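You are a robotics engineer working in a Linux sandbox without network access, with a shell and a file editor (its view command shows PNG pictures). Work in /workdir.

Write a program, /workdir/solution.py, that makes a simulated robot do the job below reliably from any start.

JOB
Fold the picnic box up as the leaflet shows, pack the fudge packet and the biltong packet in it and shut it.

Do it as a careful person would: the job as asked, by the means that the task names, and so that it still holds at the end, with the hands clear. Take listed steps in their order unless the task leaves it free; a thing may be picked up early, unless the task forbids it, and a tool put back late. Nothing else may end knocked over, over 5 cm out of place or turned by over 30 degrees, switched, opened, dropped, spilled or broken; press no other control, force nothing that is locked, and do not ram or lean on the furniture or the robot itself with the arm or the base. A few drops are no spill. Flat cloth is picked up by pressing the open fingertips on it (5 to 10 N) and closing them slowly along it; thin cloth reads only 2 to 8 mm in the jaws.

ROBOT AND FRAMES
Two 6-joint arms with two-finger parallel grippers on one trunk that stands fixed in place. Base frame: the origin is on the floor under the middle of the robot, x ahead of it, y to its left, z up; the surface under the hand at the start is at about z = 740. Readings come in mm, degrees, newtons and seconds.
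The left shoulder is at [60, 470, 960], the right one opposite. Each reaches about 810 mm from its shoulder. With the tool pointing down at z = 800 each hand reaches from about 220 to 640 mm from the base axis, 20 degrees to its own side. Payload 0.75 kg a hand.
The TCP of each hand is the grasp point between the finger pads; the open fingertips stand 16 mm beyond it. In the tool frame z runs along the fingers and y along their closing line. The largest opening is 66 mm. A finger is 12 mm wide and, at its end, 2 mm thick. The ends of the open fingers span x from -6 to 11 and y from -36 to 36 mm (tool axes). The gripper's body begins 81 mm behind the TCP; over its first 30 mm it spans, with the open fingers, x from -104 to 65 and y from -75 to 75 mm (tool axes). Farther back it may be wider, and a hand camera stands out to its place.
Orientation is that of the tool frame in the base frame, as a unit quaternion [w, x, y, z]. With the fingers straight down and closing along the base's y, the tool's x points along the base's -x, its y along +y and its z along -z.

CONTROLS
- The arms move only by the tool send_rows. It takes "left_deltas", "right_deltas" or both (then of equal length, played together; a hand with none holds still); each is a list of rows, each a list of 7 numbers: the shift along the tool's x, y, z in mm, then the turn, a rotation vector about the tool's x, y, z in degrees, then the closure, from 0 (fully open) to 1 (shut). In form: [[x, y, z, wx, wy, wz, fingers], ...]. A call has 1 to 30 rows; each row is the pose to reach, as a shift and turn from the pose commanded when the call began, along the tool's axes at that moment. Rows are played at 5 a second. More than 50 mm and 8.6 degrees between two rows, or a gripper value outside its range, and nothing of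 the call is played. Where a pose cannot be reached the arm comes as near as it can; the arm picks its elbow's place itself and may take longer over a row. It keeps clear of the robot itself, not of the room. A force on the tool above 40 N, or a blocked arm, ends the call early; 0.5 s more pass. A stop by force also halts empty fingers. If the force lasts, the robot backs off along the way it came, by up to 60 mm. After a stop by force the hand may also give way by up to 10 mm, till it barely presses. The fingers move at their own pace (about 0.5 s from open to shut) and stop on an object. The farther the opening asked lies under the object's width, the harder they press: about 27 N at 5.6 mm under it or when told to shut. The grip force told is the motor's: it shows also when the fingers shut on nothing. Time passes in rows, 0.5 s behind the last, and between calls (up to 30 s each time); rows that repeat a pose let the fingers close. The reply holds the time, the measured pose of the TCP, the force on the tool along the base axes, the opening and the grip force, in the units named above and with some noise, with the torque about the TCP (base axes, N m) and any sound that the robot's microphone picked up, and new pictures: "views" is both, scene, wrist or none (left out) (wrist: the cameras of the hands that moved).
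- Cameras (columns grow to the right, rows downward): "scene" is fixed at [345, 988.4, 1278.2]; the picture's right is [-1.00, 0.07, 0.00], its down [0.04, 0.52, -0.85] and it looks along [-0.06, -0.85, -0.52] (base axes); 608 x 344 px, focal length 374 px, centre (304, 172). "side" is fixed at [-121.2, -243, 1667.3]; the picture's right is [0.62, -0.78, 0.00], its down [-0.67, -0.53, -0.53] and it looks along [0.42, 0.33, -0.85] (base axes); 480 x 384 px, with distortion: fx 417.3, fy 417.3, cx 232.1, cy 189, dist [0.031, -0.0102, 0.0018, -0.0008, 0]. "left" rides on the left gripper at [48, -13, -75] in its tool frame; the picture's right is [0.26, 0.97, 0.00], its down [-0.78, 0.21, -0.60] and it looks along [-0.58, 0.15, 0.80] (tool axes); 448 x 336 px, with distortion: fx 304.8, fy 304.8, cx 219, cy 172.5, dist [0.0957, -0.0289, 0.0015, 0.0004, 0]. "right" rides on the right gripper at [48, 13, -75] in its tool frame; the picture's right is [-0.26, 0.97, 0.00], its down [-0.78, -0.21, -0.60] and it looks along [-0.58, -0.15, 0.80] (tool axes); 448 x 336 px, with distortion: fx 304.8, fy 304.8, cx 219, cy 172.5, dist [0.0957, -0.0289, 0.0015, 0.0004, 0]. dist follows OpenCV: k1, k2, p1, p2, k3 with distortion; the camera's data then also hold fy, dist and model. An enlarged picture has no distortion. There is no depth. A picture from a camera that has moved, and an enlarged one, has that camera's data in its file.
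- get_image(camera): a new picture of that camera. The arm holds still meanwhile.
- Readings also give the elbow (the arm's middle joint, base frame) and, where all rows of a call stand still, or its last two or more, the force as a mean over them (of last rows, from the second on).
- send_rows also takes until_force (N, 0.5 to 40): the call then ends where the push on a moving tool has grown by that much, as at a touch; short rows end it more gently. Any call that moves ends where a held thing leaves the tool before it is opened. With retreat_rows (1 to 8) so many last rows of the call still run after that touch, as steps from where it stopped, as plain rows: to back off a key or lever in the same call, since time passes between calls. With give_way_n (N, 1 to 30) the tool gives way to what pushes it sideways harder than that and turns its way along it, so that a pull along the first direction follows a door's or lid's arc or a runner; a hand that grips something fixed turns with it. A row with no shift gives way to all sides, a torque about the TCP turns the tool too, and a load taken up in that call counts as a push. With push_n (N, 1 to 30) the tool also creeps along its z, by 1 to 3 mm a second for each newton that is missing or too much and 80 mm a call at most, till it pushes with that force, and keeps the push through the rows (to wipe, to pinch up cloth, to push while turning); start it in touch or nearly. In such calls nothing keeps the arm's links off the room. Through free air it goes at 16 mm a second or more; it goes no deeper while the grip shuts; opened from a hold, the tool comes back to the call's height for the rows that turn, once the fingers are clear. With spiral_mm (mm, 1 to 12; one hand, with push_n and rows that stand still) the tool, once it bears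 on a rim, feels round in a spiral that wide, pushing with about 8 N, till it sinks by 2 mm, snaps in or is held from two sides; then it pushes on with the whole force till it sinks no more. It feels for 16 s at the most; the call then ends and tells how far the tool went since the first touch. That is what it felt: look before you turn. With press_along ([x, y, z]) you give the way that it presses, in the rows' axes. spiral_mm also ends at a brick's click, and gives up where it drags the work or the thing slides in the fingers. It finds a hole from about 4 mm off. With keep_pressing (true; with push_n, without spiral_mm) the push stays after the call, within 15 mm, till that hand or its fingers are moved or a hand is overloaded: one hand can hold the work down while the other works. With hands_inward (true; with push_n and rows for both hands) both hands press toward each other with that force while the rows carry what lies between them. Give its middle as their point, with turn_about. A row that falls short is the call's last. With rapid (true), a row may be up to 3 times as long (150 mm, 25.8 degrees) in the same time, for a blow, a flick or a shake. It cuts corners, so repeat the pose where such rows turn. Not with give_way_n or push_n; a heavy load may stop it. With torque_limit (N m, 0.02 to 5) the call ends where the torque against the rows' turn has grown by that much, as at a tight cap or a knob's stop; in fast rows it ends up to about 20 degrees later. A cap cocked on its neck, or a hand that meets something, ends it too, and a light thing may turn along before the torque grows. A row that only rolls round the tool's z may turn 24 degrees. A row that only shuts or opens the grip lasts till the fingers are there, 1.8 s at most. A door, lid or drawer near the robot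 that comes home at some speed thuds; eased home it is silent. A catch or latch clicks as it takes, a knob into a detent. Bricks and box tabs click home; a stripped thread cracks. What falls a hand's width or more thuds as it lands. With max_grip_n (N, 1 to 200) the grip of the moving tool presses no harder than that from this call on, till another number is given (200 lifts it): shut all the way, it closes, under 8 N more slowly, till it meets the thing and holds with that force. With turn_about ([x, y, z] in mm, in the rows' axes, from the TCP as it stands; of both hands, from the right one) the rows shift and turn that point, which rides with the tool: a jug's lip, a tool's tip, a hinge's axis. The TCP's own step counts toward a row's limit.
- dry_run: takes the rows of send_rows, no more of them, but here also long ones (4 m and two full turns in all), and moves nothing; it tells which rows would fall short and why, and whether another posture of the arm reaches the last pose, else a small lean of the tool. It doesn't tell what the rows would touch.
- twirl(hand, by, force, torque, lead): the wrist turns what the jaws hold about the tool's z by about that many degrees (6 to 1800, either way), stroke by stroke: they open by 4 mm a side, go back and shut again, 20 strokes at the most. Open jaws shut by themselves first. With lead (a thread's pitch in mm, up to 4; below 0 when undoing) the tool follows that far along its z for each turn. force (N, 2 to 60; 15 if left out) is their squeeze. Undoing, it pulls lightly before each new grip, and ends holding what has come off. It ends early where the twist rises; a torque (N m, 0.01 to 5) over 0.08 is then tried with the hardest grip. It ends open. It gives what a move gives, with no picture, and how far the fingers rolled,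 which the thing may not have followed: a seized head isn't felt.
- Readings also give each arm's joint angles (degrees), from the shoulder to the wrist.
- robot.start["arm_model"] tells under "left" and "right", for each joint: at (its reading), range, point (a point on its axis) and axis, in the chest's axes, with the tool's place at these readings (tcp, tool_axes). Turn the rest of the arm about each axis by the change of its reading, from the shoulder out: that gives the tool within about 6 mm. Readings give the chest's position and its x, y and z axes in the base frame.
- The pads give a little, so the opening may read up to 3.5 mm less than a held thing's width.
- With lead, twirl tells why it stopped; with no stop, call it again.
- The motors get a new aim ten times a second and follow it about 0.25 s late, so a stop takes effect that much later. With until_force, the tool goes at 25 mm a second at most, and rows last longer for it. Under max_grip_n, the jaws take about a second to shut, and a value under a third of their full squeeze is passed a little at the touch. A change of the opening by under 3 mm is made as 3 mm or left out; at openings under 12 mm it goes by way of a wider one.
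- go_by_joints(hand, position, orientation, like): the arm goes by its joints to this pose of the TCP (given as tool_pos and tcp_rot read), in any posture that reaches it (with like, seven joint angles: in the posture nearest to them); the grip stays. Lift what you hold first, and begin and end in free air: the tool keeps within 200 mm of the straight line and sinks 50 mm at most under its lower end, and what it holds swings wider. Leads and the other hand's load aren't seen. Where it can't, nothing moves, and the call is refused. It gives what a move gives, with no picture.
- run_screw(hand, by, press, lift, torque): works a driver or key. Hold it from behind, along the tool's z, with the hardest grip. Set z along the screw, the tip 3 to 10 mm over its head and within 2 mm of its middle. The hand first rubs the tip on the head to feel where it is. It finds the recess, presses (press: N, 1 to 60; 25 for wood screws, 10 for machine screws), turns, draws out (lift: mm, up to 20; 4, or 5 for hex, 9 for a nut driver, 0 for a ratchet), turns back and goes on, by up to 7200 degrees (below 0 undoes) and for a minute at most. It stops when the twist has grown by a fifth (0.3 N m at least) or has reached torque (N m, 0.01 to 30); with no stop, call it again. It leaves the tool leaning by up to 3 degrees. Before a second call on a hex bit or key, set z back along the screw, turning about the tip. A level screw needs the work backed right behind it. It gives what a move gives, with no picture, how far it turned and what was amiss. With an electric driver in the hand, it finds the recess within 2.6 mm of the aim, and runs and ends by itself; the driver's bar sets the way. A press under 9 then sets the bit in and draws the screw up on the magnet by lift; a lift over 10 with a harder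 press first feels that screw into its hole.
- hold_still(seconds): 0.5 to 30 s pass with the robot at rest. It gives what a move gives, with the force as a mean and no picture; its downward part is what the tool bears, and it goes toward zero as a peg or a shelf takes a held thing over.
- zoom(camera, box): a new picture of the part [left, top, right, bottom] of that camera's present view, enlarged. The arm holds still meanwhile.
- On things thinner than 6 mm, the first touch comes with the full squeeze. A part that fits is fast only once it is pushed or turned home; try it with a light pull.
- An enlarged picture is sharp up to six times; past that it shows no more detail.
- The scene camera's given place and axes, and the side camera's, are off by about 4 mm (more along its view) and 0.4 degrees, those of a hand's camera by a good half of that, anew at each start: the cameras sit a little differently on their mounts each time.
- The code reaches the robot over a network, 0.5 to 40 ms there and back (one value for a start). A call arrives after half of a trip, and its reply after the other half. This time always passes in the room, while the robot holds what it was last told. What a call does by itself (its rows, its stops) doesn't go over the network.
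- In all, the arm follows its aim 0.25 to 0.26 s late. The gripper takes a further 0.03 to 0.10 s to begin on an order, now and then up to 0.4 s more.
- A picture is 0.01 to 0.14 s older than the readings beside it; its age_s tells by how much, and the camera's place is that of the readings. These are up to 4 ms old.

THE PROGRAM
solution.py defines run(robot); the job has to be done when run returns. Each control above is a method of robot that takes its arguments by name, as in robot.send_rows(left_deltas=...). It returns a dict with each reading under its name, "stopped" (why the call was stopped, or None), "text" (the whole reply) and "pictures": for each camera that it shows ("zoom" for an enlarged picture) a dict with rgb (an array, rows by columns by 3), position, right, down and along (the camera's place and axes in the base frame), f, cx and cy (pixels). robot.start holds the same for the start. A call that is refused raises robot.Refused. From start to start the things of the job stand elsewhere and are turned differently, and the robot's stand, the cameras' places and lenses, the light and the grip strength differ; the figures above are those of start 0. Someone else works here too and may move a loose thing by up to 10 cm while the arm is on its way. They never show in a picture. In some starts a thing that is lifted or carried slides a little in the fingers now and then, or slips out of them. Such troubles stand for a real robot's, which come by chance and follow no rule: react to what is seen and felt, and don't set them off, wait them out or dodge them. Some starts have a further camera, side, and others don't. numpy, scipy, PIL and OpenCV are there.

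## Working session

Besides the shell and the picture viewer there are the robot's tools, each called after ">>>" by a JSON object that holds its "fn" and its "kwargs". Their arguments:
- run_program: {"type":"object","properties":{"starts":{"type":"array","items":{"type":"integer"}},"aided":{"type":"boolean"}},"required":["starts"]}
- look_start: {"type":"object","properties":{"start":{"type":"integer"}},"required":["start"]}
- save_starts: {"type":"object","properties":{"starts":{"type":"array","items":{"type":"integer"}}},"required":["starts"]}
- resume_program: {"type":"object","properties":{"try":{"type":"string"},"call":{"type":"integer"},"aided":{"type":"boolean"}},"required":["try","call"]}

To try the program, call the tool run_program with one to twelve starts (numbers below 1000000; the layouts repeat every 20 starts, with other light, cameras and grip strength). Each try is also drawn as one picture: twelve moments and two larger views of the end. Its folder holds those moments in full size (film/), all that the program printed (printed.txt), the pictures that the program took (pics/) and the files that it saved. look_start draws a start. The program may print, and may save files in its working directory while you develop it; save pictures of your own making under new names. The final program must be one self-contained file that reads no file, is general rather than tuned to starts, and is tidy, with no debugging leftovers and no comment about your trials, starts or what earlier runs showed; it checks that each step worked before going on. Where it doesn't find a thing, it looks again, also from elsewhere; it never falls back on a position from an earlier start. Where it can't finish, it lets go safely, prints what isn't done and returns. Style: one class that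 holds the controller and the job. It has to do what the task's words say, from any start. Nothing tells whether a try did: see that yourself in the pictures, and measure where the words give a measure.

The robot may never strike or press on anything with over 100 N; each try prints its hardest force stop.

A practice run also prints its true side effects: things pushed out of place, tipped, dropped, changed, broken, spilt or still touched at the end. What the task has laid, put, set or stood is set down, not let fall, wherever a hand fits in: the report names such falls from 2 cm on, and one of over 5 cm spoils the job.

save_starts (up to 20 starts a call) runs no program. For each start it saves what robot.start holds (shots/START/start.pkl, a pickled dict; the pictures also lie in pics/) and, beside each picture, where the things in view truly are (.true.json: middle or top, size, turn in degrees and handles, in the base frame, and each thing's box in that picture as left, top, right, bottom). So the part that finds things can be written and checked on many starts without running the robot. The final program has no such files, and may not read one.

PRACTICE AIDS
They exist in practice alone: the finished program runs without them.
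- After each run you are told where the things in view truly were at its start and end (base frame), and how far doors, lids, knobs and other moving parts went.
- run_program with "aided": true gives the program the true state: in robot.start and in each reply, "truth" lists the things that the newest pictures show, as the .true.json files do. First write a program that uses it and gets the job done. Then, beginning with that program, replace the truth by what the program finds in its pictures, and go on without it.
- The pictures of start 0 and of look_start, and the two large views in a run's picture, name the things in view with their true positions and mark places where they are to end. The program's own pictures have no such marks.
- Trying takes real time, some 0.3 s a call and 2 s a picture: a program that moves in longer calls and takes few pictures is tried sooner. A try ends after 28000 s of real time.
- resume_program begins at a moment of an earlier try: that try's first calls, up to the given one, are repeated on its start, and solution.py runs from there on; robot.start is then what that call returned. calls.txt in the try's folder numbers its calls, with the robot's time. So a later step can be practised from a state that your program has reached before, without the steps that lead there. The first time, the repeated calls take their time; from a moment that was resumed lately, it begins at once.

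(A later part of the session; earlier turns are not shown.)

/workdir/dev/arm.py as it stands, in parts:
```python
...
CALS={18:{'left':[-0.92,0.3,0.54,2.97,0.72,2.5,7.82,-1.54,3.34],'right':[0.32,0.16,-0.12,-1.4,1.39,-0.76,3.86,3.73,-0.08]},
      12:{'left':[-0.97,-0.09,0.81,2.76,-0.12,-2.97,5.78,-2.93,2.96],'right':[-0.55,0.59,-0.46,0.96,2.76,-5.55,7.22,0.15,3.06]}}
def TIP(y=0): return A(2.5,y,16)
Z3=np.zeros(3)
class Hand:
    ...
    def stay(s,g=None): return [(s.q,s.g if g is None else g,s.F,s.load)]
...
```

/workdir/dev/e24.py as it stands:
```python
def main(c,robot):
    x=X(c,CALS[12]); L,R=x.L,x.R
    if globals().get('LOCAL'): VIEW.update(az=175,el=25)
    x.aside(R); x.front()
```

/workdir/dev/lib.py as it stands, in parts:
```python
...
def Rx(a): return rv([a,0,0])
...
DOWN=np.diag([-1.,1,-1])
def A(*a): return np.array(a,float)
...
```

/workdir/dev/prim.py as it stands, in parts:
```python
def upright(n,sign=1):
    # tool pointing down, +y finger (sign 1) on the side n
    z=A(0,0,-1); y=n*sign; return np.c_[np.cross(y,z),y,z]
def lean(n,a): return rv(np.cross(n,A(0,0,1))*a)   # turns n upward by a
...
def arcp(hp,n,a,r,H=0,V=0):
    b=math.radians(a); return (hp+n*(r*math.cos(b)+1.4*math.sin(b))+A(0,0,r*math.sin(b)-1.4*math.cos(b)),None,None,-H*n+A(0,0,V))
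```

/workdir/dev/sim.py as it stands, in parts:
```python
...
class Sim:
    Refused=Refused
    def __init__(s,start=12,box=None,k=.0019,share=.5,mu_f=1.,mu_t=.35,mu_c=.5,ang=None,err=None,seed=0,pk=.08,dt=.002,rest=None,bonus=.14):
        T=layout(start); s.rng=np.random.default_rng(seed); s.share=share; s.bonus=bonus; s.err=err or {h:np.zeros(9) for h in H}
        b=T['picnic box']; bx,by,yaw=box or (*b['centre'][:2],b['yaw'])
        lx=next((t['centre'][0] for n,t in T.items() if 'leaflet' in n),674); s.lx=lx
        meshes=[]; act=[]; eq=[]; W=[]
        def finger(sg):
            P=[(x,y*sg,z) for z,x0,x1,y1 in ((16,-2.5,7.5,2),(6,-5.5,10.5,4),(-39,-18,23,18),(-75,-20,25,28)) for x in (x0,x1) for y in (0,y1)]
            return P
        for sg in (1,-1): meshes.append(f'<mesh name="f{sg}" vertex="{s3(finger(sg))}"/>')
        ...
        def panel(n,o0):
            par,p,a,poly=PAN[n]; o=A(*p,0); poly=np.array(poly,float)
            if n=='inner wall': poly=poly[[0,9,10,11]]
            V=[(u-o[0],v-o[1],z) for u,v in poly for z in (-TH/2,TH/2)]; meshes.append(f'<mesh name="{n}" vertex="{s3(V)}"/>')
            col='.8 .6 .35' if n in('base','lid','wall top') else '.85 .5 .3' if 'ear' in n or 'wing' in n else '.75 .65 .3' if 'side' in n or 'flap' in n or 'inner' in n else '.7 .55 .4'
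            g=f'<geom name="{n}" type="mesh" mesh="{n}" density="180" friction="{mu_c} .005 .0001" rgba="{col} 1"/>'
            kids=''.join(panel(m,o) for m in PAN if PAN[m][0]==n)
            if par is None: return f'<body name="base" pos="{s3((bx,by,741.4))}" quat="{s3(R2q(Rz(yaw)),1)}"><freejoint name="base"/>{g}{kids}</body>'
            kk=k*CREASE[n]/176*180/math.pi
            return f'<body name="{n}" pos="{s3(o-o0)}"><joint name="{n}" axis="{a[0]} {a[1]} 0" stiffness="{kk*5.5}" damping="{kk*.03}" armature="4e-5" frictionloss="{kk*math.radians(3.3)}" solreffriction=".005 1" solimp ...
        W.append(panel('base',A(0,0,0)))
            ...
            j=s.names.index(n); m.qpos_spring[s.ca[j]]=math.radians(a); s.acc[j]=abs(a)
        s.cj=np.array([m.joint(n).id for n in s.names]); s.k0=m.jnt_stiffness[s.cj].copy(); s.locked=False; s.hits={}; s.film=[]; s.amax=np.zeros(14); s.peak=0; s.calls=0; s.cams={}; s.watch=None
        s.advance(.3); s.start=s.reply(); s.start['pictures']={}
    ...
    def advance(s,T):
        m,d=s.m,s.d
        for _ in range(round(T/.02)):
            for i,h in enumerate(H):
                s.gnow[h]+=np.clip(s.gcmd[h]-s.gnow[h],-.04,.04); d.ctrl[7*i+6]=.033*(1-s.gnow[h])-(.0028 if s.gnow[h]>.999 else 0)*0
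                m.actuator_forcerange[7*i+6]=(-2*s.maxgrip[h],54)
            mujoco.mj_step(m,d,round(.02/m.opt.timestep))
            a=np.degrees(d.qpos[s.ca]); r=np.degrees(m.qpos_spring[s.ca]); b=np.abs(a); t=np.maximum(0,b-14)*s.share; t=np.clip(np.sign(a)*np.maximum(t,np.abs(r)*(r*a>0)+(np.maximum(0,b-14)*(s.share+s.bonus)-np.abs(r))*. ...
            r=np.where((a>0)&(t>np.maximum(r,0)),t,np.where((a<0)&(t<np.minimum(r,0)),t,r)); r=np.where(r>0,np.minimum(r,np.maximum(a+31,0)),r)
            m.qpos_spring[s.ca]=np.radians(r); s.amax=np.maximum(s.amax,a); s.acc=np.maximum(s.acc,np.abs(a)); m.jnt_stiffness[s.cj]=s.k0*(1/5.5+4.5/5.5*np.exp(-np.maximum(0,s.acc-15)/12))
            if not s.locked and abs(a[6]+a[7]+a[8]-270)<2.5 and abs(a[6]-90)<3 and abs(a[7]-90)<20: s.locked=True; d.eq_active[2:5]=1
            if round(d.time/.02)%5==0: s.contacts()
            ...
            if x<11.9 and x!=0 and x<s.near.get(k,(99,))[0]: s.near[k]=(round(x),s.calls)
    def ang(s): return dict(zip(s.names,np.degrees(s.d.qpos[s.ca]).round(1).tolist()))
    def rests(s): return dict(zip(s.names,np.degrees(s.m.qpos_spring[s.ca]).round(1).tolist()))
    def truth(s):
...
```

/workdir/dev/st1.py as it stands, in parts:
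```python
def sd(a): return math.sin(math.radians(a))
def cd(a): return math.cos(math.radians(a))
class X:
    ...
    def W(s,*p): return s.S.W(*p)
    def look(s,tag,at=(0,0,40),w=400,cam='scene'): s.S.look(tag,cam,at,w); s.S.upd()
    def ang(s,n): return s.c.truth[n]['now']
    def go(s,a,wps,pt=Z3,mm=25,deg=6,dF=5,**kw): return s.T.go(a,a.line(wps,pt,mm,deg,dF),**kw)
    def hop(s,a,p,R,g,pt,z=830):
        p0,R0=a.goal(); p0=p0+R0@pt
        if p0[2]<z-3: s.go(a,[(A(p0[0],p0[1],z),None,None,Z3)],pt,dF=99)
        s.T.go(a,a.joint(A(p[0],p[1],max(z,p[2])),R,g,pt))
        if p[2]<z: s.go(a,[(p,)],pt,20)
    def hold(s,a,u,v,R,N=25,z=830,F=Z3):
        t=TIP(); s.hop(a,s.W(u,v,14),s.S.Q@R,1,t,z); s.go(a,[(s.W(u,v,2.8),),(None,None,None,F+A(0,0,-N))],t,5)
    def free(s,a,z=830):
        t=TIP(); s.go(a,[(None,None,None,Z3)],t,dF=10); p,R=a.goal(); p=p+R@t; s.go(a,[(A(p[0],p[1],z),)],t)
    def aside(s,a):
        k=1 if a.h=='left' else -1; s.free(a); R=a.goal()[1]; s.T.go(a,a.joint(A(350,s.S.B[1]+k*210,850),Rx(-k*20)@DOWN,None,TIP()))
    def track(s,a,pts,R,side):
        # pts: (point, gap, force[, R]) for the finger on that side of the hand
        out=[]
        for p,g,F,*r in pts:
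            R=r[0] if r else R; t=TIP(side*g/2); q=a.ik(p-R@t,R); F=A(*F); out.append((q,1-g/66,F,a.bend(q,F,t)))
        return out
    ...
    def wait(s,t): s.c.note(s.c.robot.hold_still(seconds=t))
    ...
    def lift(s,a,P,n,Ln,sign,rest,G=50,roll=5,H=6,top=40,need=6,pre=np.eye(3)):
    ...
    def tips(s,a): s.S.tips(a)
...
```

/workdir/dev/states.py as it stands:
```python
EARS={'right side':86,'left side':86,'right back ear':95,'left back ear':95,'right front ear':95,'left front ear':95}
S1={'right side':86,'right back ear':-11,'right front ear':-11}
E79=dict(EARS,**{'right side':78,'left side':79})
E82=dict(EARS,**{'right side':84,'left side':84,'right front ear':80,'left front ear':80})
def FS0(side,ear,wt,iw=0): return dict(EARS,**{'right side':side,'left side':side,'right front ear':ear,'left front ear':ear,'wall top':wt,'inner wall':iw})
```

```bash
cd /workdir; cat >> dev/st1.py <<'E'
    def front2(s,held=False,over=100,F=9):
        L,R=s.L,s.R; Q=s.S.Q; n=Q@A(0,-1,0); Z=A(0,0,1); U=upright(n,-1); lk=lambda t:s.look(t,(0,-100,40),300)
        if not held: s.hold(L,0,10,Rx(-35)@DOWN)
        P=lambda b,r:arcp(s.W(0,-91.5,1.4),n,b,r)[0]
        r0=s.lift(R,P,n,111,-1,lambda:s.ang('front wall')+(s.ang('wall top')+s.ang('inner wall'))/2,top=30,need=5,H=6,roll=15)[0]
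        G=30; o=TIP(-G/2); K=lambda b,r:arcp(P(90,53)-n*1.4,Z,0,0)[0]+(Z*cd(b)-n*sd(b))*r+(n*cd(b)+Z*sd(b))*1.4
        s.go(R,[(P(0,122)+Z*10,lean(n,-40)@U,1-G/66),(P(0,118)+Z*2,)],o,8)
        s.go(R,[(P(b,r),None,None,-2*n) for b,r in ((1,105),(8,98),(20,93),(40,90),(60,90),(75,90),(88,90))],o,12,dF=2); lk('up')
        s.go(R,[(K(b,38),None,None,-H*n-V*Z) for b,H,V in ((8,4,0),(20,4,1),(40,3,2),(60,2,2),(80,2,3),(over,2,3))],o,8); s.wait(3); lk('over'); s.tips(R)
        s.go(R,[(K(70,40),None,None,Z3),(K(30,50),),(P(60,110),),(P(40,75),lean(n,-45)@U)],o,15,dF=9); lk('rest')
        o=TIP(-33); h0=s.W(0,-91.5,1.4)
        s.go(R,[(P(25,60),None,0),(P(35,44),)]+[(P(b,44),None,None,-2.5*n) for b in (50,65,78,88)],o,9); lk('88'); s.tips(R)
        D=lambda v,z:h0-n*v+Z*z; pts=[]
        for zo,vi,zi in ((42,46,82),(38,45,73),(35,43,65),(32,41,56),(30,40,48),(28,37,41),(28,32,34),(28,25,28),(26,18,26),(25,12,25)):
            vo=-2; pts.append((D(vo,zo),math.hypot(vi-vo,zi-zo),-3*n-Z*(30<zi<60)*F,lean(n,-math.degrees(math.atan2(zi-zo,vi-vo)))@U))
        for k in (0,4,7):
            s.T.go(R,s.track(R,pts[k:k+3+(k==0)],None,-1)); lk('down'); s.tips(R)
        s.go(R,[(D(3.4,20),U,None,-3*n)],TIP(),4); r=s.T.go(R,R.stay(1)*4); print(r['text'][-300:]); lk('pinch'); s.tips(R)
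        s.T.go(R,R.stay(.6)*2); s.go(R,[(None,None,None,Z3),(D(3.4,90),)],TIP()); lk('front')
E
sed -i 's/x.front()/x.front2()/' dev/e24.py
cat >> dev/states.py <<'E'
def FS1(side,ear): return dict(ang=FS0(side,ear,0),rest={'right side':side-3.2,'left side':side-3.2,'right front ear':ear-3,'left front ear':ear-3})
E
dev/loc "12,box=(372,96,3),**FS1(86,85)" dev/prim.py dev/st1.py dev/e24.py | sed 's/rbe:95 lbe:95//' | cut -c1-150
```

```text
   stroke from 0.1 to 30: off -5.8 gf 2.1 tip [  -1.8 -182.5   59.7]
[13] lift t=19.3 rs:83 ls:83  rfe:82 lfe:82 fw:2 [372.0, 96.4, 741.3] 3.0 0
   stroke from 2.0 to 30: off -7.3 gf 1.6 tip [  -1.8 -181.    56.3]
[18] lift t=25.9 rs:83 ls:83  rfe:82 lfe:82 fw:4 [371.9, 96.9, 741.3] 3.0 0
   stroke from 4.05 to 30: off -8.3 gf 1.4 tip [  -2.3 -180.1   52.5]
[23] lift t=32.5 rs:83 ls:83  rfe:82 lfe:82 fw:5 [371.8, 97.3, 741.3] 3.0 0
[26] up t=38.1 rs:83 ls:83  rfe:89 lfe:89 fw:86 wt:4 iw:3 [371.8, 97.4, 741.3] 3.0 0
[29] over t=43.8 rs:90 ls:90  rfe:93 lfe:93 fw:90 wt:92 iw:9 [371.7, 97.4, 741.3] 3.0 0
    right +y [ -2.7 -27.2  69.7] -y [ -2.6 -49.9  50.4] F [ -9.1 -11.3   9.1] T [  62.  -134.4 -122. ] gap 29.8 gf 0 dq [-0.5  0.2  0.  -0.2  0.3 -0. 
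[31] rest t=47.3 rs:86 ls:86  rfe:85 lfe:85 fw:35 wt:44 [371.7, 97.4, 741.3] 3.0 0
[33] 88 t=50.4 rs:85 ls:85  rfe:92 lfe:92 fw:90 wt:44 [371.7, 97.5, 741.3] 3.0 0
    right +y [ -2.6 -45.9  93.8] -y [ -2.6 -92.5  47. ] F [-10.7 -13.    6.3] T [  82.5 -145.5 -143. ] gap 66.1 gf 0.6 dq [-0.3  0.2 -0.1 -0.1 -0.  -0
[35] down t=51.7 rs:85 ls:85  rfe:96 lfe:96 fw:91 wt:57 iw:3 [371.8, 97.7, 741.2] 3.1 0
    right +y [ -1.9 -38.4  78.8] -y [ -1.9 -91.8  47.4] F [-14.5 -19.5  26. ] T [ 123.7 -175.9 -111. ] gap 61.9 gf 27.0 dq [-0.4  1.5  0.5 -0.4 -0.8 -
[37] down t=52.8 rs:87 ls:87  rfe:88 lfe:88 fw:79 wt:85 iw:10 [372.0, 97.9, 741.2] 3.1 0
    right +y [ -1.5 -43.4  55.4] -y [  -1.5 -101.    44.5] F [-16.2 -23.7  24.8] T [ 264.1 -263.7  -51. ] gap 58.6 gf 27.0 dq [-0.4  1.5  0.5  0.1 -1.
[39] down t=54.1 rs:90 ls:90  rfe:89 lfe:89 fw:80 wt:92 iw:12 [372.0, 98.0, 741.3] 3.1 0
    right +y [ -1.3 -43.4  45.4] -y [  -1.2 -101.5   42.7] F [16.2 23.4  5.3] T [-472.   326.1  -14. ] gap 58.1 gf 27.0 dq [-0.8  1.4  0.7 -0.3  0.9 -

[42] pinch t=56.3 rs:90 ls:90  rfe:89 lfe:89 fw:80 wt:89 iw:20 [372.0, 97.9, 741.3] 3.2 0
    right +y [ -1.3 -43.7  42.4] -y [  -1.3 -101.2   39.5] F [4.5 7.4 7.5] T [-139.5   84.9  -16. ] gap 57.6 gf 27.0 dq [-0.9  1.7  0.5 -0.3  1.2 -0.7
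[45] front t=58.5 rs:88 ls:88  rfe:88 lfe:88 fw:74 wt:12 iw:106 bw:8 [369.2, 86.9, 753.3] 2.1 8
10.0s real, 59s sim, peak 40 {}
near {'left rail|right rail': (12, 38)}
```

View /workdir/dev/m.png

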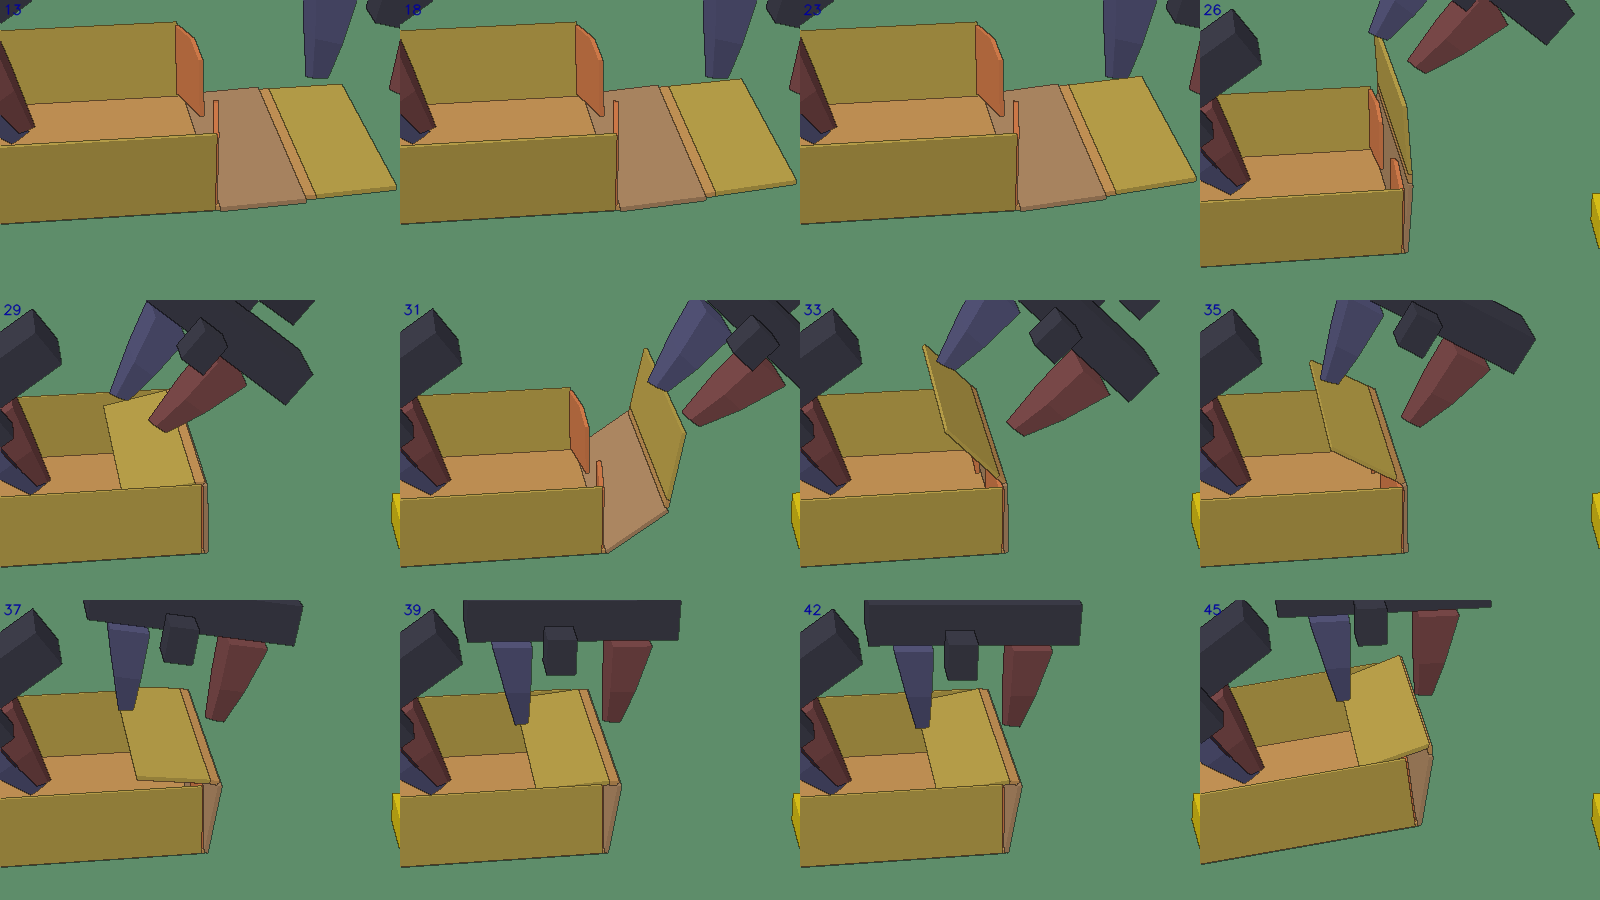

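```bash
cd /workdir; python3 - <<'E'
s=open('dev/st1.py').read()
s=s[:s.index("    def front2(")]
s+='''    def front2(s,held=False,F=7,dv=0,dz=0):
        L,R=s.L,s.R; Q=s.S.Q; n=Q@A(0,-1,0); Z=A(0,0,1); U=upright(n,-1); lk=lambda t:s.look(t,(0,-100,40),300)
        if not held: s.hold(L,0,10,Rx(-35)@DOWN)
        P=lambda b,r:arcp(s.W(0,-91.5,1.4),n,b,r)[0]
        r0=s.lift(R,P,n,111,-1,lambda:s.ang('front wall')+(s.ang('wall top')+s.ang('inner wall'))/2,top=42,need=5,H=6,roll=15)[0]
        h0=s.W(0,-91.5+dv,1.4+dz); P=lambda b,r:arcp(h0,n,b,r)[0]; o=TIP(2); U0=lean(n,-45)@U
        s.go(R,[(P(0,124)+Z*14,U0,1),(P(0,120)+Z*3,)],o,8)
        s.T.go(R,s.track(R,[(P(b,r),g,-H*n) for b,r,g,H in ((2,112,0,1),(4,104,0,2),(9,98,0,2),(16,95,0,2),(24,93,0,2),(34,92,0,2),(44,91,10,2),(54,91,20,2),(64,91,30,2),(74,91,40,2),(82,91,50,2),(88,91,50,2))],U0,1)); lk('up')
        D=lambda v,z:h0-n*v+Z*z; pts=[]
        for vo,zo,vi,zi,H,V in ((-32,56,3,91,3,0),(-26,55,9,90,4,1),(-18,53,17,87,4,1),(-10,48,25,82,3,2),(-4,43,31,76,3,2),(-2,39,35,69,3,3),(-2,36,38,61,3,4),(-2,34,39,54,3,F),(-2,32,38,47,3,F),(-2,31,36,40,3,F),(-2,29,32,34,3,4),(-2,27,26,28,3,2),(-2,25,19,25,3,0),(-2,23,13,23,3,0)):
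            pts.append((D(vo,zo),math.hypot(vi-vo,zi-zo),-H*n-Z*V,lean(n,-math.degrees(math.atan2(zi-zo,vi-vo)))@U))
        for i,j in ((0,5),(5,8),(8,11),(11,14)):
            s.T.go(R,s.track(R,pts[i:j],None,-1)); lk('down'); s.tips(R)
        s.go(R,[(D(3.4,20),U,None,-3*n)],TIP(),4); r=s.T.go(R,R.stay(1)*4); print(r['text'][-300:]); lk('pinch'); s.tips(R)
        s.T.go(R,R.stay(.6)*2); s.go(R,[(None,None,None,Z3),(D(3.4,90),)],TIP()); lk('front')
'''
open('dev/st1.py','w').write(s)
E
dev/loc "12,box=(372,96,3),**FS1(86,85)" dev/prim.py dev/st1.py dev/e24.py | sed 's/rbe:95 lbe:95//' | cut -c1-150
```

```text
   stroke from 0.1 to 42: off -8.8 gf 1.3 tip [  -1.7 -166.1   81.3]
[13] lift t=20.5 rs:83 ls:83  rfe:82 lfe:82 fw:12 [372.0, 96.4, 741.3] 3.0 0
[16] up t=25.3 rs:82 ls:82  rfe:89 lfe:89 fw:87 wt:4 iw:4 [371.3, 95.8, 741.3] 2.7 0
[18] down t=26.8 rs:82 ls:82  rfe:97 lfe:97 fw:91 wt:47 iw:8 [371.3, 95.9, 741.3] 2.7 0
    right +y [ -0.8 -57.4  79.6] -y [ -0.6 -92.3  46.4] F [ -9.7 -12.3   7.8] T [ 101.4 -142.  -130. ] gap 48.1 gf 0 dq [-0.4  0.2 -0.  -0.2  0.2 -0.1
[20] down t=27.9 rs:82 ls:82  rfe:115 lfe:115 fw:94 wt:66 iw:13 [371.3, 96.0, 741.3] 2.7 0
    right +y [  1.3 -49.4  62. ] -y [  1.5 -90.4  41.4] F [-11.9 -17.6  14.7] T [ 228.1 -193.   -92. ] gap 45.9 gf 1.3 dq [-0.1  0.5  0.1 -0.3  0.  -0
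[22] down t=29.0 rs:84 ls:84  rfe:108 lfe:108 fw:92 wt:28 iw:74 [371.9, 96.9, 741.2] 3.0 0
    right +y [  2.  -54.4  53.1] -y [  2.  -90.7  46.9] F [-17.3 -26.6  18.4] T [ 400.2 -276.2  -38. ] gap 36.8 gf 11.4 dq [ 0.   1.4  0.5 -0.3 -0.6 -
[24] down t=30.1 rs:86 ls:86  rfe:93 lfe:93 fw:91 wt:58 iw:89 [372.2, 97.4, 741.3] 3.1 0
    right +y [  2.7 -75.7  45.4] -y [  2.6 -92.2  45.1] F [13.6 15.5 10.8] T [-459.8  349.4    0. ] gap 16.5 gf 6.9 dq [ 0.1  1.8  0.6 -0.  -1.1  0.1]

[27] pinch t=32.1 rs:89 ls:89  rfe:90 lfe:90 fw:89 wt:90 iw:90 [372.4, 97.6, 741.3] 3.2 0
    right +y [  3.2 -84.1  40.7] -y [  3.2 -93.   40.6] F [-0.4 -3.   9.5] T [-78.6  45.4   1. ] gap 8.9 gf 27.0 dq [ 0.2  1.9  0.1  0.2 -1.   0.3]
[30] front t=34.3 rs:89 ls:89  rfe:89 lfe:89 fw:89 wt:88 iw:88 [372.4, 97.6, 741.3] 3.2 0
6.2s real, 34s sim, peak 45 {'biltong packet|right rail': 10.2}
near {}
```

View /workdir/dev/m.png

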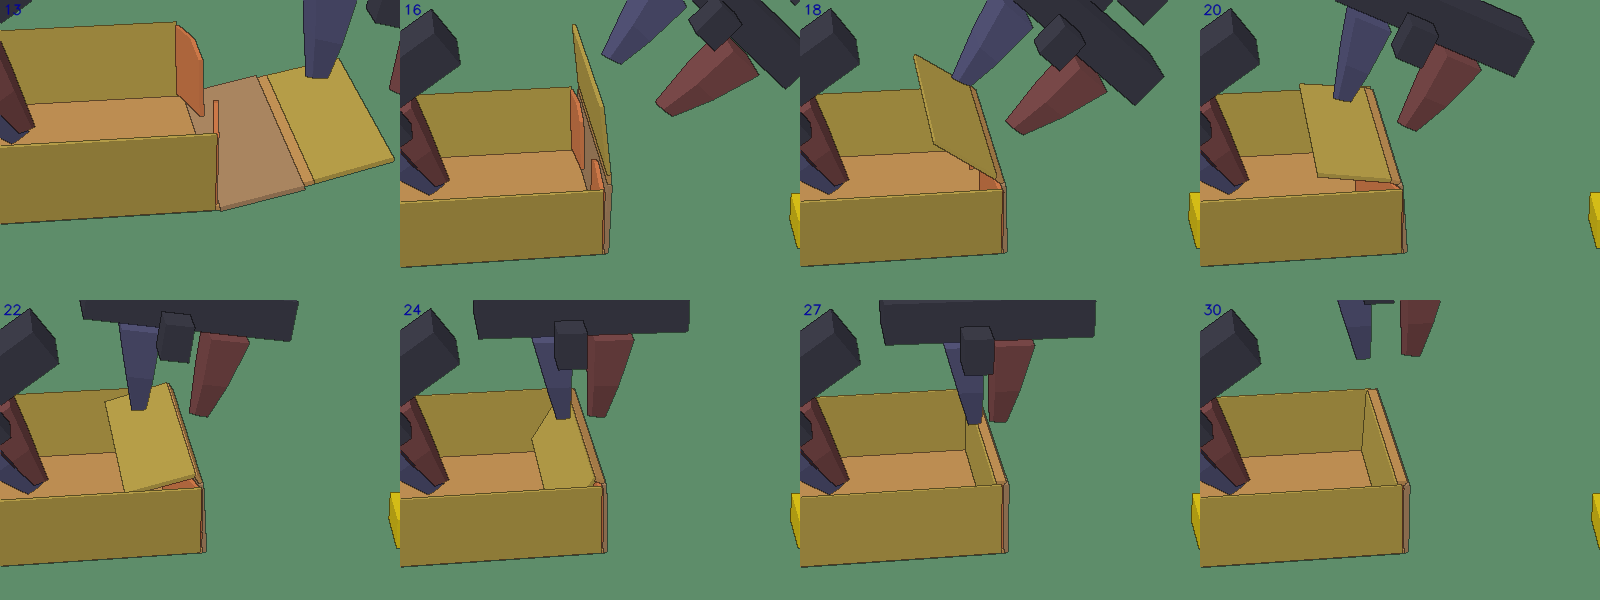

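```bash
cd /workdir; python3 - <<'E'
s=open('dev/st1.py').read()
s=s[:s.index("    def front2(")]
s+='''    def front2(s,held=False,F=5,dv=0,dz=0,fine=True):
        L,R=s.L,s.R; Q=s.S.Q; n=Q@A(0,-1,0); Z=A(0,0,1); U=upright(n,-1); lk=lambda t:s.look(t,(0,-100,40),300)
        if not held: s.hold(L,0,10,Rx(-35)@DOWN)
        P=lambda b,r:arcp(s.W(0,-91.5,1.4),n,b,r)[0]
        r0=s.lift(R,P,n,111,-1,lambda:s.ang('front wall')+(s.ang('wall top')+s.ang('inner wall'))/2,top=42,need=5,H=6,roll=15)[0]
        h0=s.W(0,-91.5+dv,1.4+dz); P=lambda b,r:arcp(h0,n,b,r)[0]; o=TIP(2); V=lambda a:lean(n,-a)@U
        s.go(R,[(P(0,124)+Z*14,V(28),1),(P(0,120)+Z*3,)],o,8)
        s.T.go(R,s.track(R,[(P(b,r),g,-H*n,V(a)) for b,r,g,H,a in ((2,112,0,1,28),(4,104,0,2,30),(9,99,0,2,32),(16,97,0,2,36),(24,96,0,2,40),(34,95,0,2,45),(44,95,10,2,45),(54,95,20,2,45),(64,95,30,2,45),(74,95,40,2,45),(82,95,50,2,45),(88,95,50,2,45))],None,1)); lk('up')
        D=lambda v,z:h0-n*v+Z*z; pts=[]
        for vo,zo,vi,zi,H,V in ((-32,60,3,95,3,0),(-26,59,9,94,4,1),(-19,57,17,91,3,1),(-12,53,25,86,2,1),(-9,48,32,79,1,1),(-7,43,37,71,1,2),(-6,39,40,63,1,2),(-5,36,41,55,1,3),(-4,33,40,47,1,F),(-3,31,38,39,2,F),(-2,29,34,33,2,3),(-2,27,28,27,3,2),(-2,24,21,24,3,0),(-2,22,15,22,3,0)):
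            pts.append((D(vo,zo),math.hypot(vi-vo,zi-zo),-H*n-Z*V,lean(n,-math.degrees(math.atan2(zi-zo,vi-vo)))@U))
        for i,j in ((0,5),(5,8),(8,11),(11,14)):
            s.T.go(R,s.track(R,pts[i:j],None,-1)); lk('down'); fine and s.tips(R)
        s.go(R,[(D(3.4,14),U,1-22/66,-2*n),(D(3.4,9),)],TIP(),4); lk('low'); r=s.T.go(R,R.stay(1)*4); print(r['text'][-300:]); lk('pinch'); s.tips(R)
        s.T.go(R,R.stay(.6)*2); s.go(R,[(None,None,None,Z3),(D(3.4,90),)],TIP()); lk('front')
'''
open('dev/st1.py','w').write(s)
E
cat > dev/e24.py <<'E'
def main(c,robot):
    import os
    x=X(c,CALS[12]); L,R=x.L,x.R
    if globals().get('LOCAL'): VIEW.update(az=175,el=25); robot.snap=(lambda *a,**k:0) if os.environ.get('Q') else robot.snap
    x.aside(R); x.front2(fine=False,**eval(os.environ.get('KW','{}')))
E
cat > dev/sw.sh <<'E'
f(){ Q=1 KW="$2" dev/loc "12,box=(372,96,3),ang=FS0($1,0)$3" dev/prim.py dev/st1.py dev/e24.py 2>&1 | python3 -c "
import sys,re
T=sys.stdin.read(); L=[l for l in T.split('\n') if l.startswith('[') and re.search('down|low|pinch|front',l)]
g=lambda l,k:(re.search(k+r':(-?\d+)',l) or [0,'0'])[1]
print('$1 $2 $3',' | '.join('/'.join(g(l,k) for k in ('rs','rfe','fw','wt','iw')) for l in L),re.findall(r'peak.*',T))"; }
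E
. dev/sw.sh; (for a in 80,60 80,85 80,98 83,60 83,85; do f $a {}; done) & (for a in 83,98 86,60 86,85 86,98 89,98; do f $a {}; done); wait
```

```text
83,98 {}  83/101/92/41/8 | 87/103/90/77/9 | 89/96/91/78/45 | 89/93/91/79/79 | 89/90/89/86/75 | 89/90/90/90/90 | 89/90/89/88/88 ['peak 36 {}']
80,60 {}  76/99/90/44/8 | 85/107/90/74/11 | 88/92/90/70/55 | 88/91/90/74/85 | 89/89/89/82/78 | 89/90/90/90/90 | 89/89/89/88/88 ['peak 36 {}']
86,60 {}  81/93/88/47/8 | 89/89/89/80/8 | 90/90/91/99/18 | 90/90/91/94/62 | 90/89/89/95/65 | 90/90/90/90/90 | 90/89/89/88/88 ['peak 37 {}']
80,85 {}  80/97/91/42/8 | 86/102/90/76/10 | 89/92/91/78/46 | 89/92/91/78/81 | 89/90/89/85/76 | 89/90/90/90/90 | 89/89/89/88/88 ['peak 36 {}']
86,85 {}  86/92/90/43/8 | 88/92/89/80/9 | 90/90/91/99/18 | 90/90/91/94/62 | 90/90/89/95/65 | 90/90/90/90/90 | 90/90/89/88/88 ['peak 37 {}']
80,98 {}  79/102/92/40/8 | 84/109/92/71/10 | 88/98/91/55/65 | 88/93/91/70/85 | 88/90/89/81/80 | 89/90/90/90/90 | 89/90/89/88/88 ['peak 38 {}']
86,98 {}  86/101/91/42/8 | 87/100/90/78/9 | 91/96/91/94/22 | 91/93/91/93/62 | 90/90/89/95/65 | 90/90/90/90/90 | 89/90/89/88/88 ['peak 37 {}']
83,60 {}  79/96/89/46/8 | 88/94/88/81/9 | 90/90/91/99/17 | 90/90/91/94/61 | 90/89/89/95/65 | 90/90/90/90/90 | 89/89/89/88/88 ['peak 37 {}']
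89,98 {}  89/98/91/43/8 | 89/98/89/81/7 | 91/95/91/97/20 | 91/93/91/93/62 | 91/90/89/96/64 | 91/90/90/90/90 | 91/90/89/88/88 ['peak 37 {}']
83,85 {}  83/94/91/43/8 | 87/97/90/78/10 | 91/90/91/99/17 | 90/90/91/94/61 | 90/90/89/94/65 | 89/90/90/90/90 | 89/89/89/88/88 ['peak 37 {}']
```

```bash
cd /workdir; cat > dev/e23.py <<'E'
def main(c,robot):
    x=X(c,CALS[12]); x.free(x.L); x.front2(); x.aside(x.R); x.free(x.L); x.look('end')
E
dev/rs 032_start12 127 dev/arm.py dev/prim.py dev/st1.py dev/e23.py
```

```text
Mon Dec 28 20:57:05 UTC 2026
```

>>> {"fn": "resume_program", "kwargs": {"try": "032_start12", "call": 127, "aided": true}}

```text
start 12: the program ran to its end; ended at 277 s after 42 calls; force stops 0; side effects: none; picture: runs/035_start12/film.png
truly, at the start (base frame, mm): picnic box middle [375.0, 124.0, 741.0], turned 8.0 degrees; fudge packet middle [304.0, -193.0, 751.0], turned -94.0 degrees; picnic box inside top [375.0, 126.0, 743.0], turned 8.0 degrees; biltong packet middle [424.0, -258.0, 751.0], turned 177.0 degrees; picnic box left side middle [263.0, 109.0, 741.0], turned to 0.0 degrees (shut 90.0, open 0.0); picnic box front wall middle [391.0, 7.0, 741.0], turned to -0.0 degrees (shut 90.0, open 0.0); picnic box left front ear middle [279.0, -7.0, 741.0], turned to -0.0 degrees (shut 90.0, open 0.0); picnic box wall top middle [395.0, -22.0, 741.0], turned to -0.0 degrees (shut 90.0, open 0.0); picnic box inner wall middle [399.0, -52.0, 741.0], turned to -0.0 degrees (shut 90.0, open 0.0); picnic box right side middle [487.0, 140.0, 741.0], turned to 0.0 degrees (shut 90.0, open 0.0); picnic box back wall middle [359.0, 242.0, 741.0], turned to -0.0 degrees (shut 90.0, open 0.0); picnic box right front ear middle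 [503.0, 23.0, 741.0], turned to -0.0 degrees (shut 90.0, open 0.0); picnic box left back ear middle [247.0, 225.0, 741.0], turned to 0.0 degrees (shut 90.0, open 0.0); picnic box right back ear middle [471.0, 256.0, 741.0], turned to 0.0 degrees (shut 90.0, open 0.0); picnic box lid middle [344.0, 354.0, 741.0], turned to 0.0 degrees (shut 90.0, open 0.0); soap mould leaflet middle [676.0, -126.0, 873.0], turned 90.0 degrees
truly, at the end (base frame, mm): picnic box middle [375.0, 94.0, 742.0], turned 4.0 degrees; fudge packet middle [304.0, -193.0, 751.0], turned -94.0 degrees; picnic box inside top [374.0, 95.0, 743.0], turned 4.0 degrees; biltong packet middle [424.0, -258.0, 751.0], turned 177.0 degrees; picnic box inner wall middle [386.0, -48.0, 810.0], turned to 10.8 degrees (shut 90.0, open 0.0); picnic box left back ear middle [301.0, 170.0, 775.0], turned to 102.3 degrees (shut 90.0, open 0.0); picnic box right back ear middle [434.0, 182.0, 775.0], turned to 98.2 degrees (shut 90.0, open 0.0); picnic box left side middle [280.0, 86.0, 767.0], turned to 72.5 degrees (shut 90.0, open 0.0); picnic box right side middle [468.0, 101.0, 767.0], turned to 73.4 degrees (shut 90.0, open 0.0); picnic box wall top middle [384.0, -34.0, 785.0], turned to 1.0 degrees (shut 90.0, open 0.0); picnic box back wall middle [366.0, 212.0, 742.0], turned to 0.0 degrees (shut 90.0, open 0.0); picnic box left front ear middle [314.0, 5.0, 776.0], turned to 98.4 degrees (shut 90.0, open 0.0); picnic box right front ear middle [447.0, 15.0, 775.0], turned to 97.9 degrees (shut 90.0, open 0.0); picnic box front wall middle [383.0, -15.0, 762.0], turned to 50.0 degrees (shut 90.0, open 0.0); picnic box lid middle [357.0, 324.0, 742.0], turned to -0.0 degrees (shut 90.0, open 0.0);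 picnic box left lid wing middle [254.0, 320.0, 742.0], turned to 0.0 degrees (shut 90.0, open 0.0)
truly, parts that move: picnic box left side turns from 90 (shut) to 0 (open) degrees: 0 at the start, 0 to 79.5 on the way, 72.5 at the end; picnic box front wall turns from 90 (shut) to 0 (open) degrees: -0 at the start, -0 to 99 on the way, 50 at the end; picnic box left front ear turns from 90 (shut) to 0 (open) degrees: -0 at the start, -0 to 135.3 on the way, 98.4 at the end; picnic box wall top turns from 90 (shut) to 0 (open) degrees: -0 at the start, -5.1 to 11 on the way, 1 at the end; picnic box inner wall turns from 90 (shut) to 0 (open) degrees: -0 at the start, -1 to 17.8 on the way, 10.8 at the end; picnic box right side turns from 90 (shut) to 0 (open) degrees: 0 at the start, 0 to 78.4 on the way, 73.4 at the end; picnic box back wall turns from 90 (shut) to 0 (open) degrees: -0 at the start, -0 to -0 on the way, 0 at the end; picnic box right front ear turns from 90 (shut) to 0 (open) degrees: -0 at the start, -0 to 147.1 on the way, 97.9 at the end
```

```bash
cd /workdir; dev/show 4 0.6
```

```text
   stroke from 0.05 to 42: off -19.0 gf 0.2 tip [ -11.5 -155.9   76.8]
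[140] lift t=247.2 ls:80 fw:5 lfe:98 wt:-1 iw:-1 rs:78 rfe:98 lbe:102 rbe:98 [374.0, 94.0, 741.0] 4.0 0
   stroke from 3.8 to 42: off -8.8 gf 1.7 tip [  -0.7 -166.1   70. ]
[145] lift t=255.1 ls:80 fw:13 lfe:98 wt:1 iw:1 rs:78 rfe:98 lbe:102 rbe:98 [374.0, 94.0, 741.0] 4.0 0
[148] up t=259.7 ls:80 fw:52 lfe:98 wt:8 iw:17 rs:78 rfe:98 lbe:102 rbe:98 [374.0, 93.0, 741.0] 4.0 0
[150] down t=261.8 ls:80 fw:89 lfe:98 wt:2 iw:12 rs:78 rfe:98 lbe:102 rbe:98 [374.0, 93.0, 741.0] 4.0 0
    right +y [  0.5 -52.1  93.3] -y [  0.8 -92.4  61.2] F [-3.2 -4.7  9.3] T [-15.1  13.1  -5. ] gap 51.5 gf 0.1 dq [-0.2  0.8  0.6 -0.8 -0.4 -0.2]
[152] down t=262.9 ls:74 fw:99 lfe:135 wt:2 iw:12 rs:77 rfe:147 lbe:102 rbe:98 [374.0, 93.0, 741.0] 4.0 0
    right +y [  0.9 -35.2  81.1] -y [  1.3 -81.7  59.6] F [-5.6 -6.  19.2] T [-42.9  30.2   0. ] gap 51.3 gf 0.0 dq [-0.6  1.4  1.5 -0.9 -0.4 -0.7]
[154] down t=264.2 ls:73 fw:85 lfe:99 wt:1 iw:10 rs:74 rfe:98 lbe:102 rbe:98 [374.0, 93.0, 741.0] 4.0 0
    right +y [  0.1 -58.2  29.5] -y [  0.1 -94.5  25.7] F [-4.3 -7.8  2.8] T [-0.1 -2.   2. ] gap 36.5 gf 1.4 dq [ 0.2 -0.6  0.3 -0.1 -0.2 -0.2]
[156] down t=265.3 ls:73 fw:95 lfe:107 wt:1 iw:10 rs:74 rfe:109 lbe:102 rbe:98 [374.0, 93.0, 741.0] 4.0 0
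    right +y [  0.7 -71.4  26.1] -y [  0.9 -89.9  26. ] F [4.  1.6 3.9] T [-27.6  34.1 -11. ] gap 18.5 gf 2.2 dq [-0.1 -0.6  1.8 -0.1 -1.1  0.1]
[158] low t=266.9 ls:73 fw:91 lfe:98 wt:3 iw:15 rs:74 rfe:98 lbe:102 rbe:98 [374.0, 93.0, 741.0] 4.0 0
ight_grasp_force: 27.2
right_joint angles: [56.8, 57.9, 0.0, 49.1, -1.0, 70.3, 56.7]
right_elbow: [217.0, -231.0, 1069.0]
right joints allow a turn about the tool's z of: [110.0, -230.0]
chest position: [-0.8, -0.4, 959.9]
chest axes: [[1.0, 0.0, 0.0009], [0.0, 1.0, 0.0004], [-0.0009, -0.0004, 1.0]]
[160] pinch t=268.4 ls:72 fw:95 lfe:110 wt:-5 iw:3 rs:73 rfe:111 lbe:102 rbe:98 [375.0, 94.0, 741.0] 4.0 0
    right +y [  1.7 -87.2  24.5] -y [  1.7 -89.8  24.5] F [ -6.3 -10.5  21.4] T [-60.   43.5  -7. ] gap 2.6 gf 27.2 dq [ 0.2  0.7  1.3  0.1 -2.3  0.5]
[163] front t=271.2 ls:72 fw:80 lfe:98 wt:1 iw:11 rs:73 rfe:98 lbe:102 rbe:98 [375.0, 94.0, 741.0] 4.0 0
[169] end t=277.2 ls:72 fw:50 lfe:98 wt:1 iw:11 rs:73 rfe:98 lbe:102 rbe:98 [375.0, 94.0, 742.0] 4.0 0
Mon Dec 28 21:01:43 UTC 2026
```

View /workdir/dev/m.png

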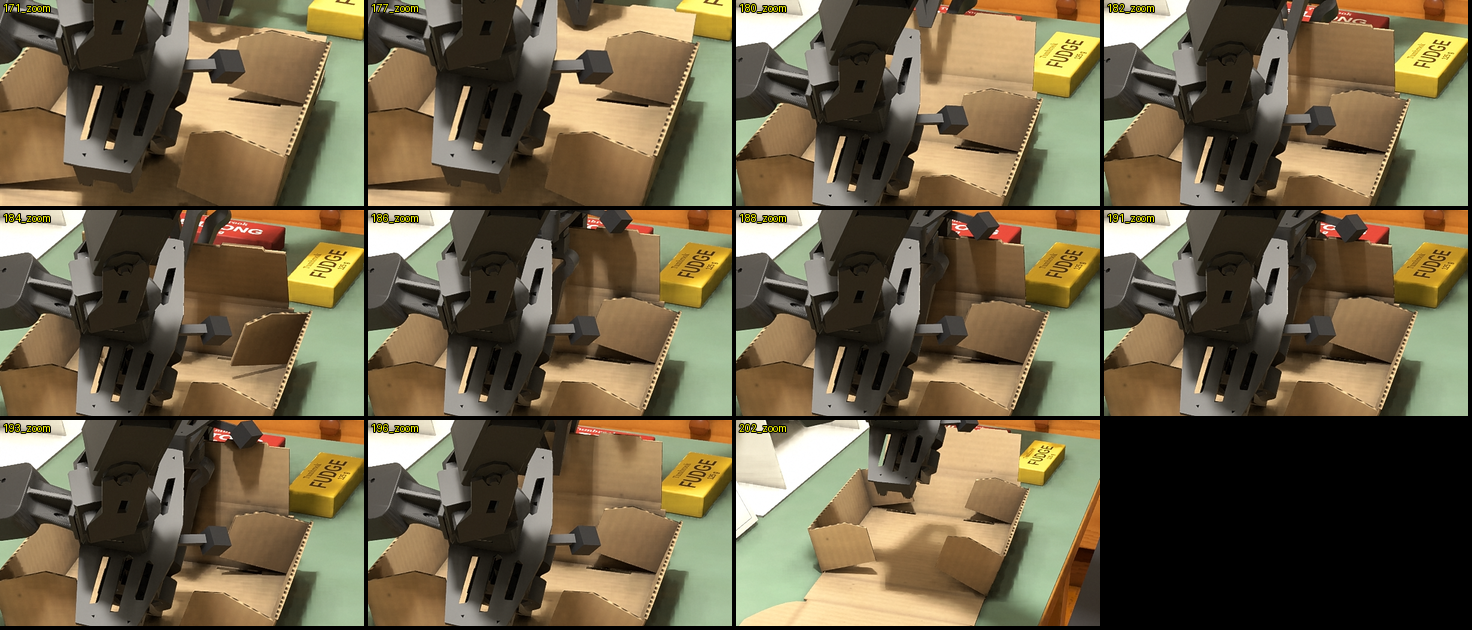

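```bash
cd /workdir; python3 - <<'E'
s=open('dev/sim.py').read()
s=s.replace(' frictionloss="{kk*math.radians(3.3)}" solreffriction=".005 1" solimpfriction=".995 .999 .001"','')
s=s.replace("share=.5,","share=.45,").replace("bonus=.14","bonus=.15")
s=s.replace("s.locked=False;","s.ref=np.degrees(m.qpos_spring[s.ca]); s.qf=np.degrees(d.qpos[s.ca])-np.clip(np.degrees(d.qpos[s.ca])-s.ref,-7,7)*-1/5.5; s.locked=False;")
s=s.replace("r=np.degrees(m.qpos_spring[s.ca]); b=np.abs(a)","r=s.ref; b=np.abs(a)")
s=s.replace("m.qpos_spring[s.ca]=np.radians(r); s.amax","s.ref=r; s.amax")
s=s.replace("m.jnt_stiffness[s.cj]=s.k0*(1/5.5+4.5/5.5*np.exp(-np.maximum(0,s.acc-15)/12))","kk=1/5.5+4.5/5.5*np.exp(-np.maximum(0,s.acc-15)/12); s.qf=np.clip(s.qf,a-7/5.5,a+7/5.5); m.jnt_stiffness[s.cj]=s.k0*(kk+1); m.qpos_spring[s.ca]=np.radians((kk*r+s.qf)/(kk+1))")
s=s.replace("np.degrees(s.m.qpos_spring[s.ca]).round(1)","s.ref.round(1)")
s=s.replace("s.d.qpos[s.ca]).round(1).tolist()))\n","s.d.qpos[s.ca]).round(1).tolist()))\n",1)
open('dev/sim.py','w').write(s)
s=open('dev/st1.py').read()
a=s.index("        h0=s.W(0,-91.5+dv,1.4+dz)"); b=s.index("        D=lambda v,z:h0-n*v+Z*z; pts=[]\n        for vo,zo,vi,zi,H,V")
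s=s[:a]+'''        h0=s.W(0,-91.5+dv,1.4+dz); P=lambda b,r:arcp(h0,n,b,r)[0]; V=lambda a:lean(n,-a)@U; o=TIP(-25); e=P(r0,111)[2]-740; r1=111-.5*(e-3)
        s.go(R,[(P(0,121)+Z*3,V(28)),(P(0,r1)+Z*2,None,None,-2.5*n)],o,6)
        s.go(R,[(P(b,r),V(a),None,-2*n) for b,r,a in ((8,r1-4,30),(18,r1-8,35),(30,92,40),(45,88,45),(60,86,45),(72,86,45))],o,14); lk('72')
        s.go(R,[(P(50,95),None,None,Z3),(P(30,110),),(P(18,135),None,1)],o,20); lk('rest'); r0=s.ang('front wall')
        fl=lambda b:P(b,111)-(n*cd(59)+Z*sd(59))*28 if b<59 else P(b,83+(b-59)*.3)
        s.go(R,[(fl(r0)+n*10,),(fl(r0),None,None,-2*n)],TIP(2),10)
        s.T.go(R,s.track(R,[(fl(b),float(np.clip((b-45)*1.4,0,50)),-2*n) for b in np.linspace(r0+5,88,9)],V(45),1)); lk('up')
'''+s[b:]
s=s.replace("((-32,60,3,95,3,0),(-26,59,9,94,4,1),(-19,57,17,91,3,1),(-12,53,25,86,2,1),(-9,48,32,79,1,1),(-7,43,37,71,1,2),(-6,39,40,63,1,2),(-5,36,41,55,1,3),(-4,33,40,47,1,F)","((-32,58,3,93,3,0),(-26,57,9,92,4,1),(-19,55,16,89,3,1),(-12,51,24,84,2,1),(-9,47,30,78,1,1),(-7,42,35,70,1,2),(-6,38,38,62,1,2),(-5,36,40,55,1,3),(-4,33,40,47,1,F)")
s+='''    def nudge(s,a,k,v=-30):
        n=s.S.Q@A(k,0,0); sg=1; R=s.S.Q@Rx(20)@upright(A(1,0,0),sg); o=TIP(sg*k*20)
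        s.hop(a,s.W(108*k,v,42),R,1-40/66,o); s.go(a,[(s.W(87*k,v,42),)],o,5); s.go(a,[(s.W(98*k,v,45),),(s.W(98*k,v,90),)],o,15); s.look('nudge')
'''
open('dev/st1.py','w').write(s)
E
cat >> dev/states.py <<'E'
def FS1(side,ear,sc=78.5): return dict(ang=FS0(side,ear,0),rest={'right side':sc,'left side':sc,'right front ear':ear-7,'left front ear':ear-7})
E
sed -i 's/ang=FS0($1,0)$3/**FS1($1)$3/' dev/sw.sh
dev/loc "12,box=(372,96,3),**FS1(85.5,98)" dev/prim.py dev/st1.py dev/e24.py | sed 's/rbe:95 lbe:95//' | cut -c1-150
. dev/sw.sh; (for a in 79,85 79,98 85,60; do f $a {}; done) & (for a in 85,85 89,85,82 89,98,82; do f $a {}; done); wait
```

```text
   stroke from 0.05 to 42: off -9.2 gf 1.2 tip [  -1.6 -165.8   80.9]
[13] lift t=20.5 rs:79 ls:79  rfe:91 lfe:91 fw:14 wt:1 iw:1 [372.0, 96.6, 741.3] 3.1 0
[16] 72 t=25.1 rs:79 ls:79  rfe:91 lfe:91 fw:71 wt:4 iw:3 [372.0, 96.6, 741.3] 3.1 0
[18] rest t=26.8 rs:79 ls:79  rfe:91 lfe:91 fw:31 wt:1 iw:1 [371.9, 96.6, 741.3] 3.1 0
[21] up t=30.8 rs:79 ls:79  rfe:91 lfe:91 fw:87 wt:4 iw:3 [371.9, 96.7, 741.3] 3.2 0
[23] down t=32.3 rs:78 ls:78  rfe:108 lfe:108 fw:94 wt:35 iw:10 [371.9, 96.8, 741.3] 3.2 0
[25] down t=33.4 rs:81 ls:81  rfe:114 lfe:114 fw:94 wt:61 iw:15 [372.0, 96.9, 741.3] 3.2 0
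[27] down t=34.5 rs:84 ls:84  rfe:109 lfe:109 fw:92 wt:28 iw:73 [372.6, 97.8, 741.3] 3.5 0
[29] down t=35.6 rs:86 ls:86  rfe:93 lfe:93 fw:91 wt:50 iw:91 [373.0, 98.3, 741.3] 3.6 0
[31] low t=37.1 rs:88 ls:88  rfe:90 lfe:90 fw:88 wt:70 iw:90 [373.0, 98.4, 741.3] 3.6 0

[33] pinch t=38.4 rs:89 ls:89  rfe:90 lfe:90 fw:89 wt:90 iw:91 [373.0, 98.4, 741.3] 3.6 0
    right +y [  1.  -84.   17.4] -y [  1.  -92.8  17.3] F [-4.9 -7.9  9.4] T [ 94.1 -80.1   3. ] gap 8.8 gf 27.0 dq [0.1 0.7 0.1 0.1 0.1 0.7]
[36] front t=40.8 rs:89 ls:89  rfe:90 lfe:90 fw:89 wt:88 iw:88 [373.0, 98.4, 741.3] 3.6 0
7.5s real, 41s sim, peak 41 {}
near {}
79,85 {}  79/99/92/39/10 | 83/107/92/60/23 | 85/94/91/52/73 | 86/92/90/55/102 | 87/90/89/66/95 | 89/90/90/90/91 | 89/89/89/88/88 ['peak 37 {}']
85,85 {}  79/100/92/39/10 | 83/107/92/60/22 | 85/94/91/50/74 | 86/92/91/54/102 | 87/90/89/65/95 | 89/90/90/90/91 | 89/89/89/88/88 ['peak 37 {}']
79,98 {}  78/107/94/36/10 | 81/113/94/61/16 | 84/107/92/28/75 | 86/93/91/56/90 | 88/90/89/72/88 | 89/90/89/90/91 | 89/90/89/88/88 ['peak 37 {}']
89,85,82 {}  82/95/91/41/9 | 86/99/90/72/15 | 88/94/91/76/46 | 88/93/91/76/80 | 89/90/89/82/77 | 89/90/90/90/90 | 89/89/89/88/88 ['peak 37 {}']
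85,60 {}  72/106/95/32/11 | 78/121/96/57/13 | 80/120/96/29/61 | 81/120/95/27/65 | 83/121/94/43/48 | 84/123/93/71/13 | 83/82/51/37/32 ['peak 42 {}']
89,98,82 {}  82/102/92/39/9 | 84/104/92/66/18 | 86/95/91/61/63 | 87/93/91/64/93 | 88/91/89/72/88 | 89/90/90/90/90 | 89/90/89/88/88 ['peak 37 {}']
```

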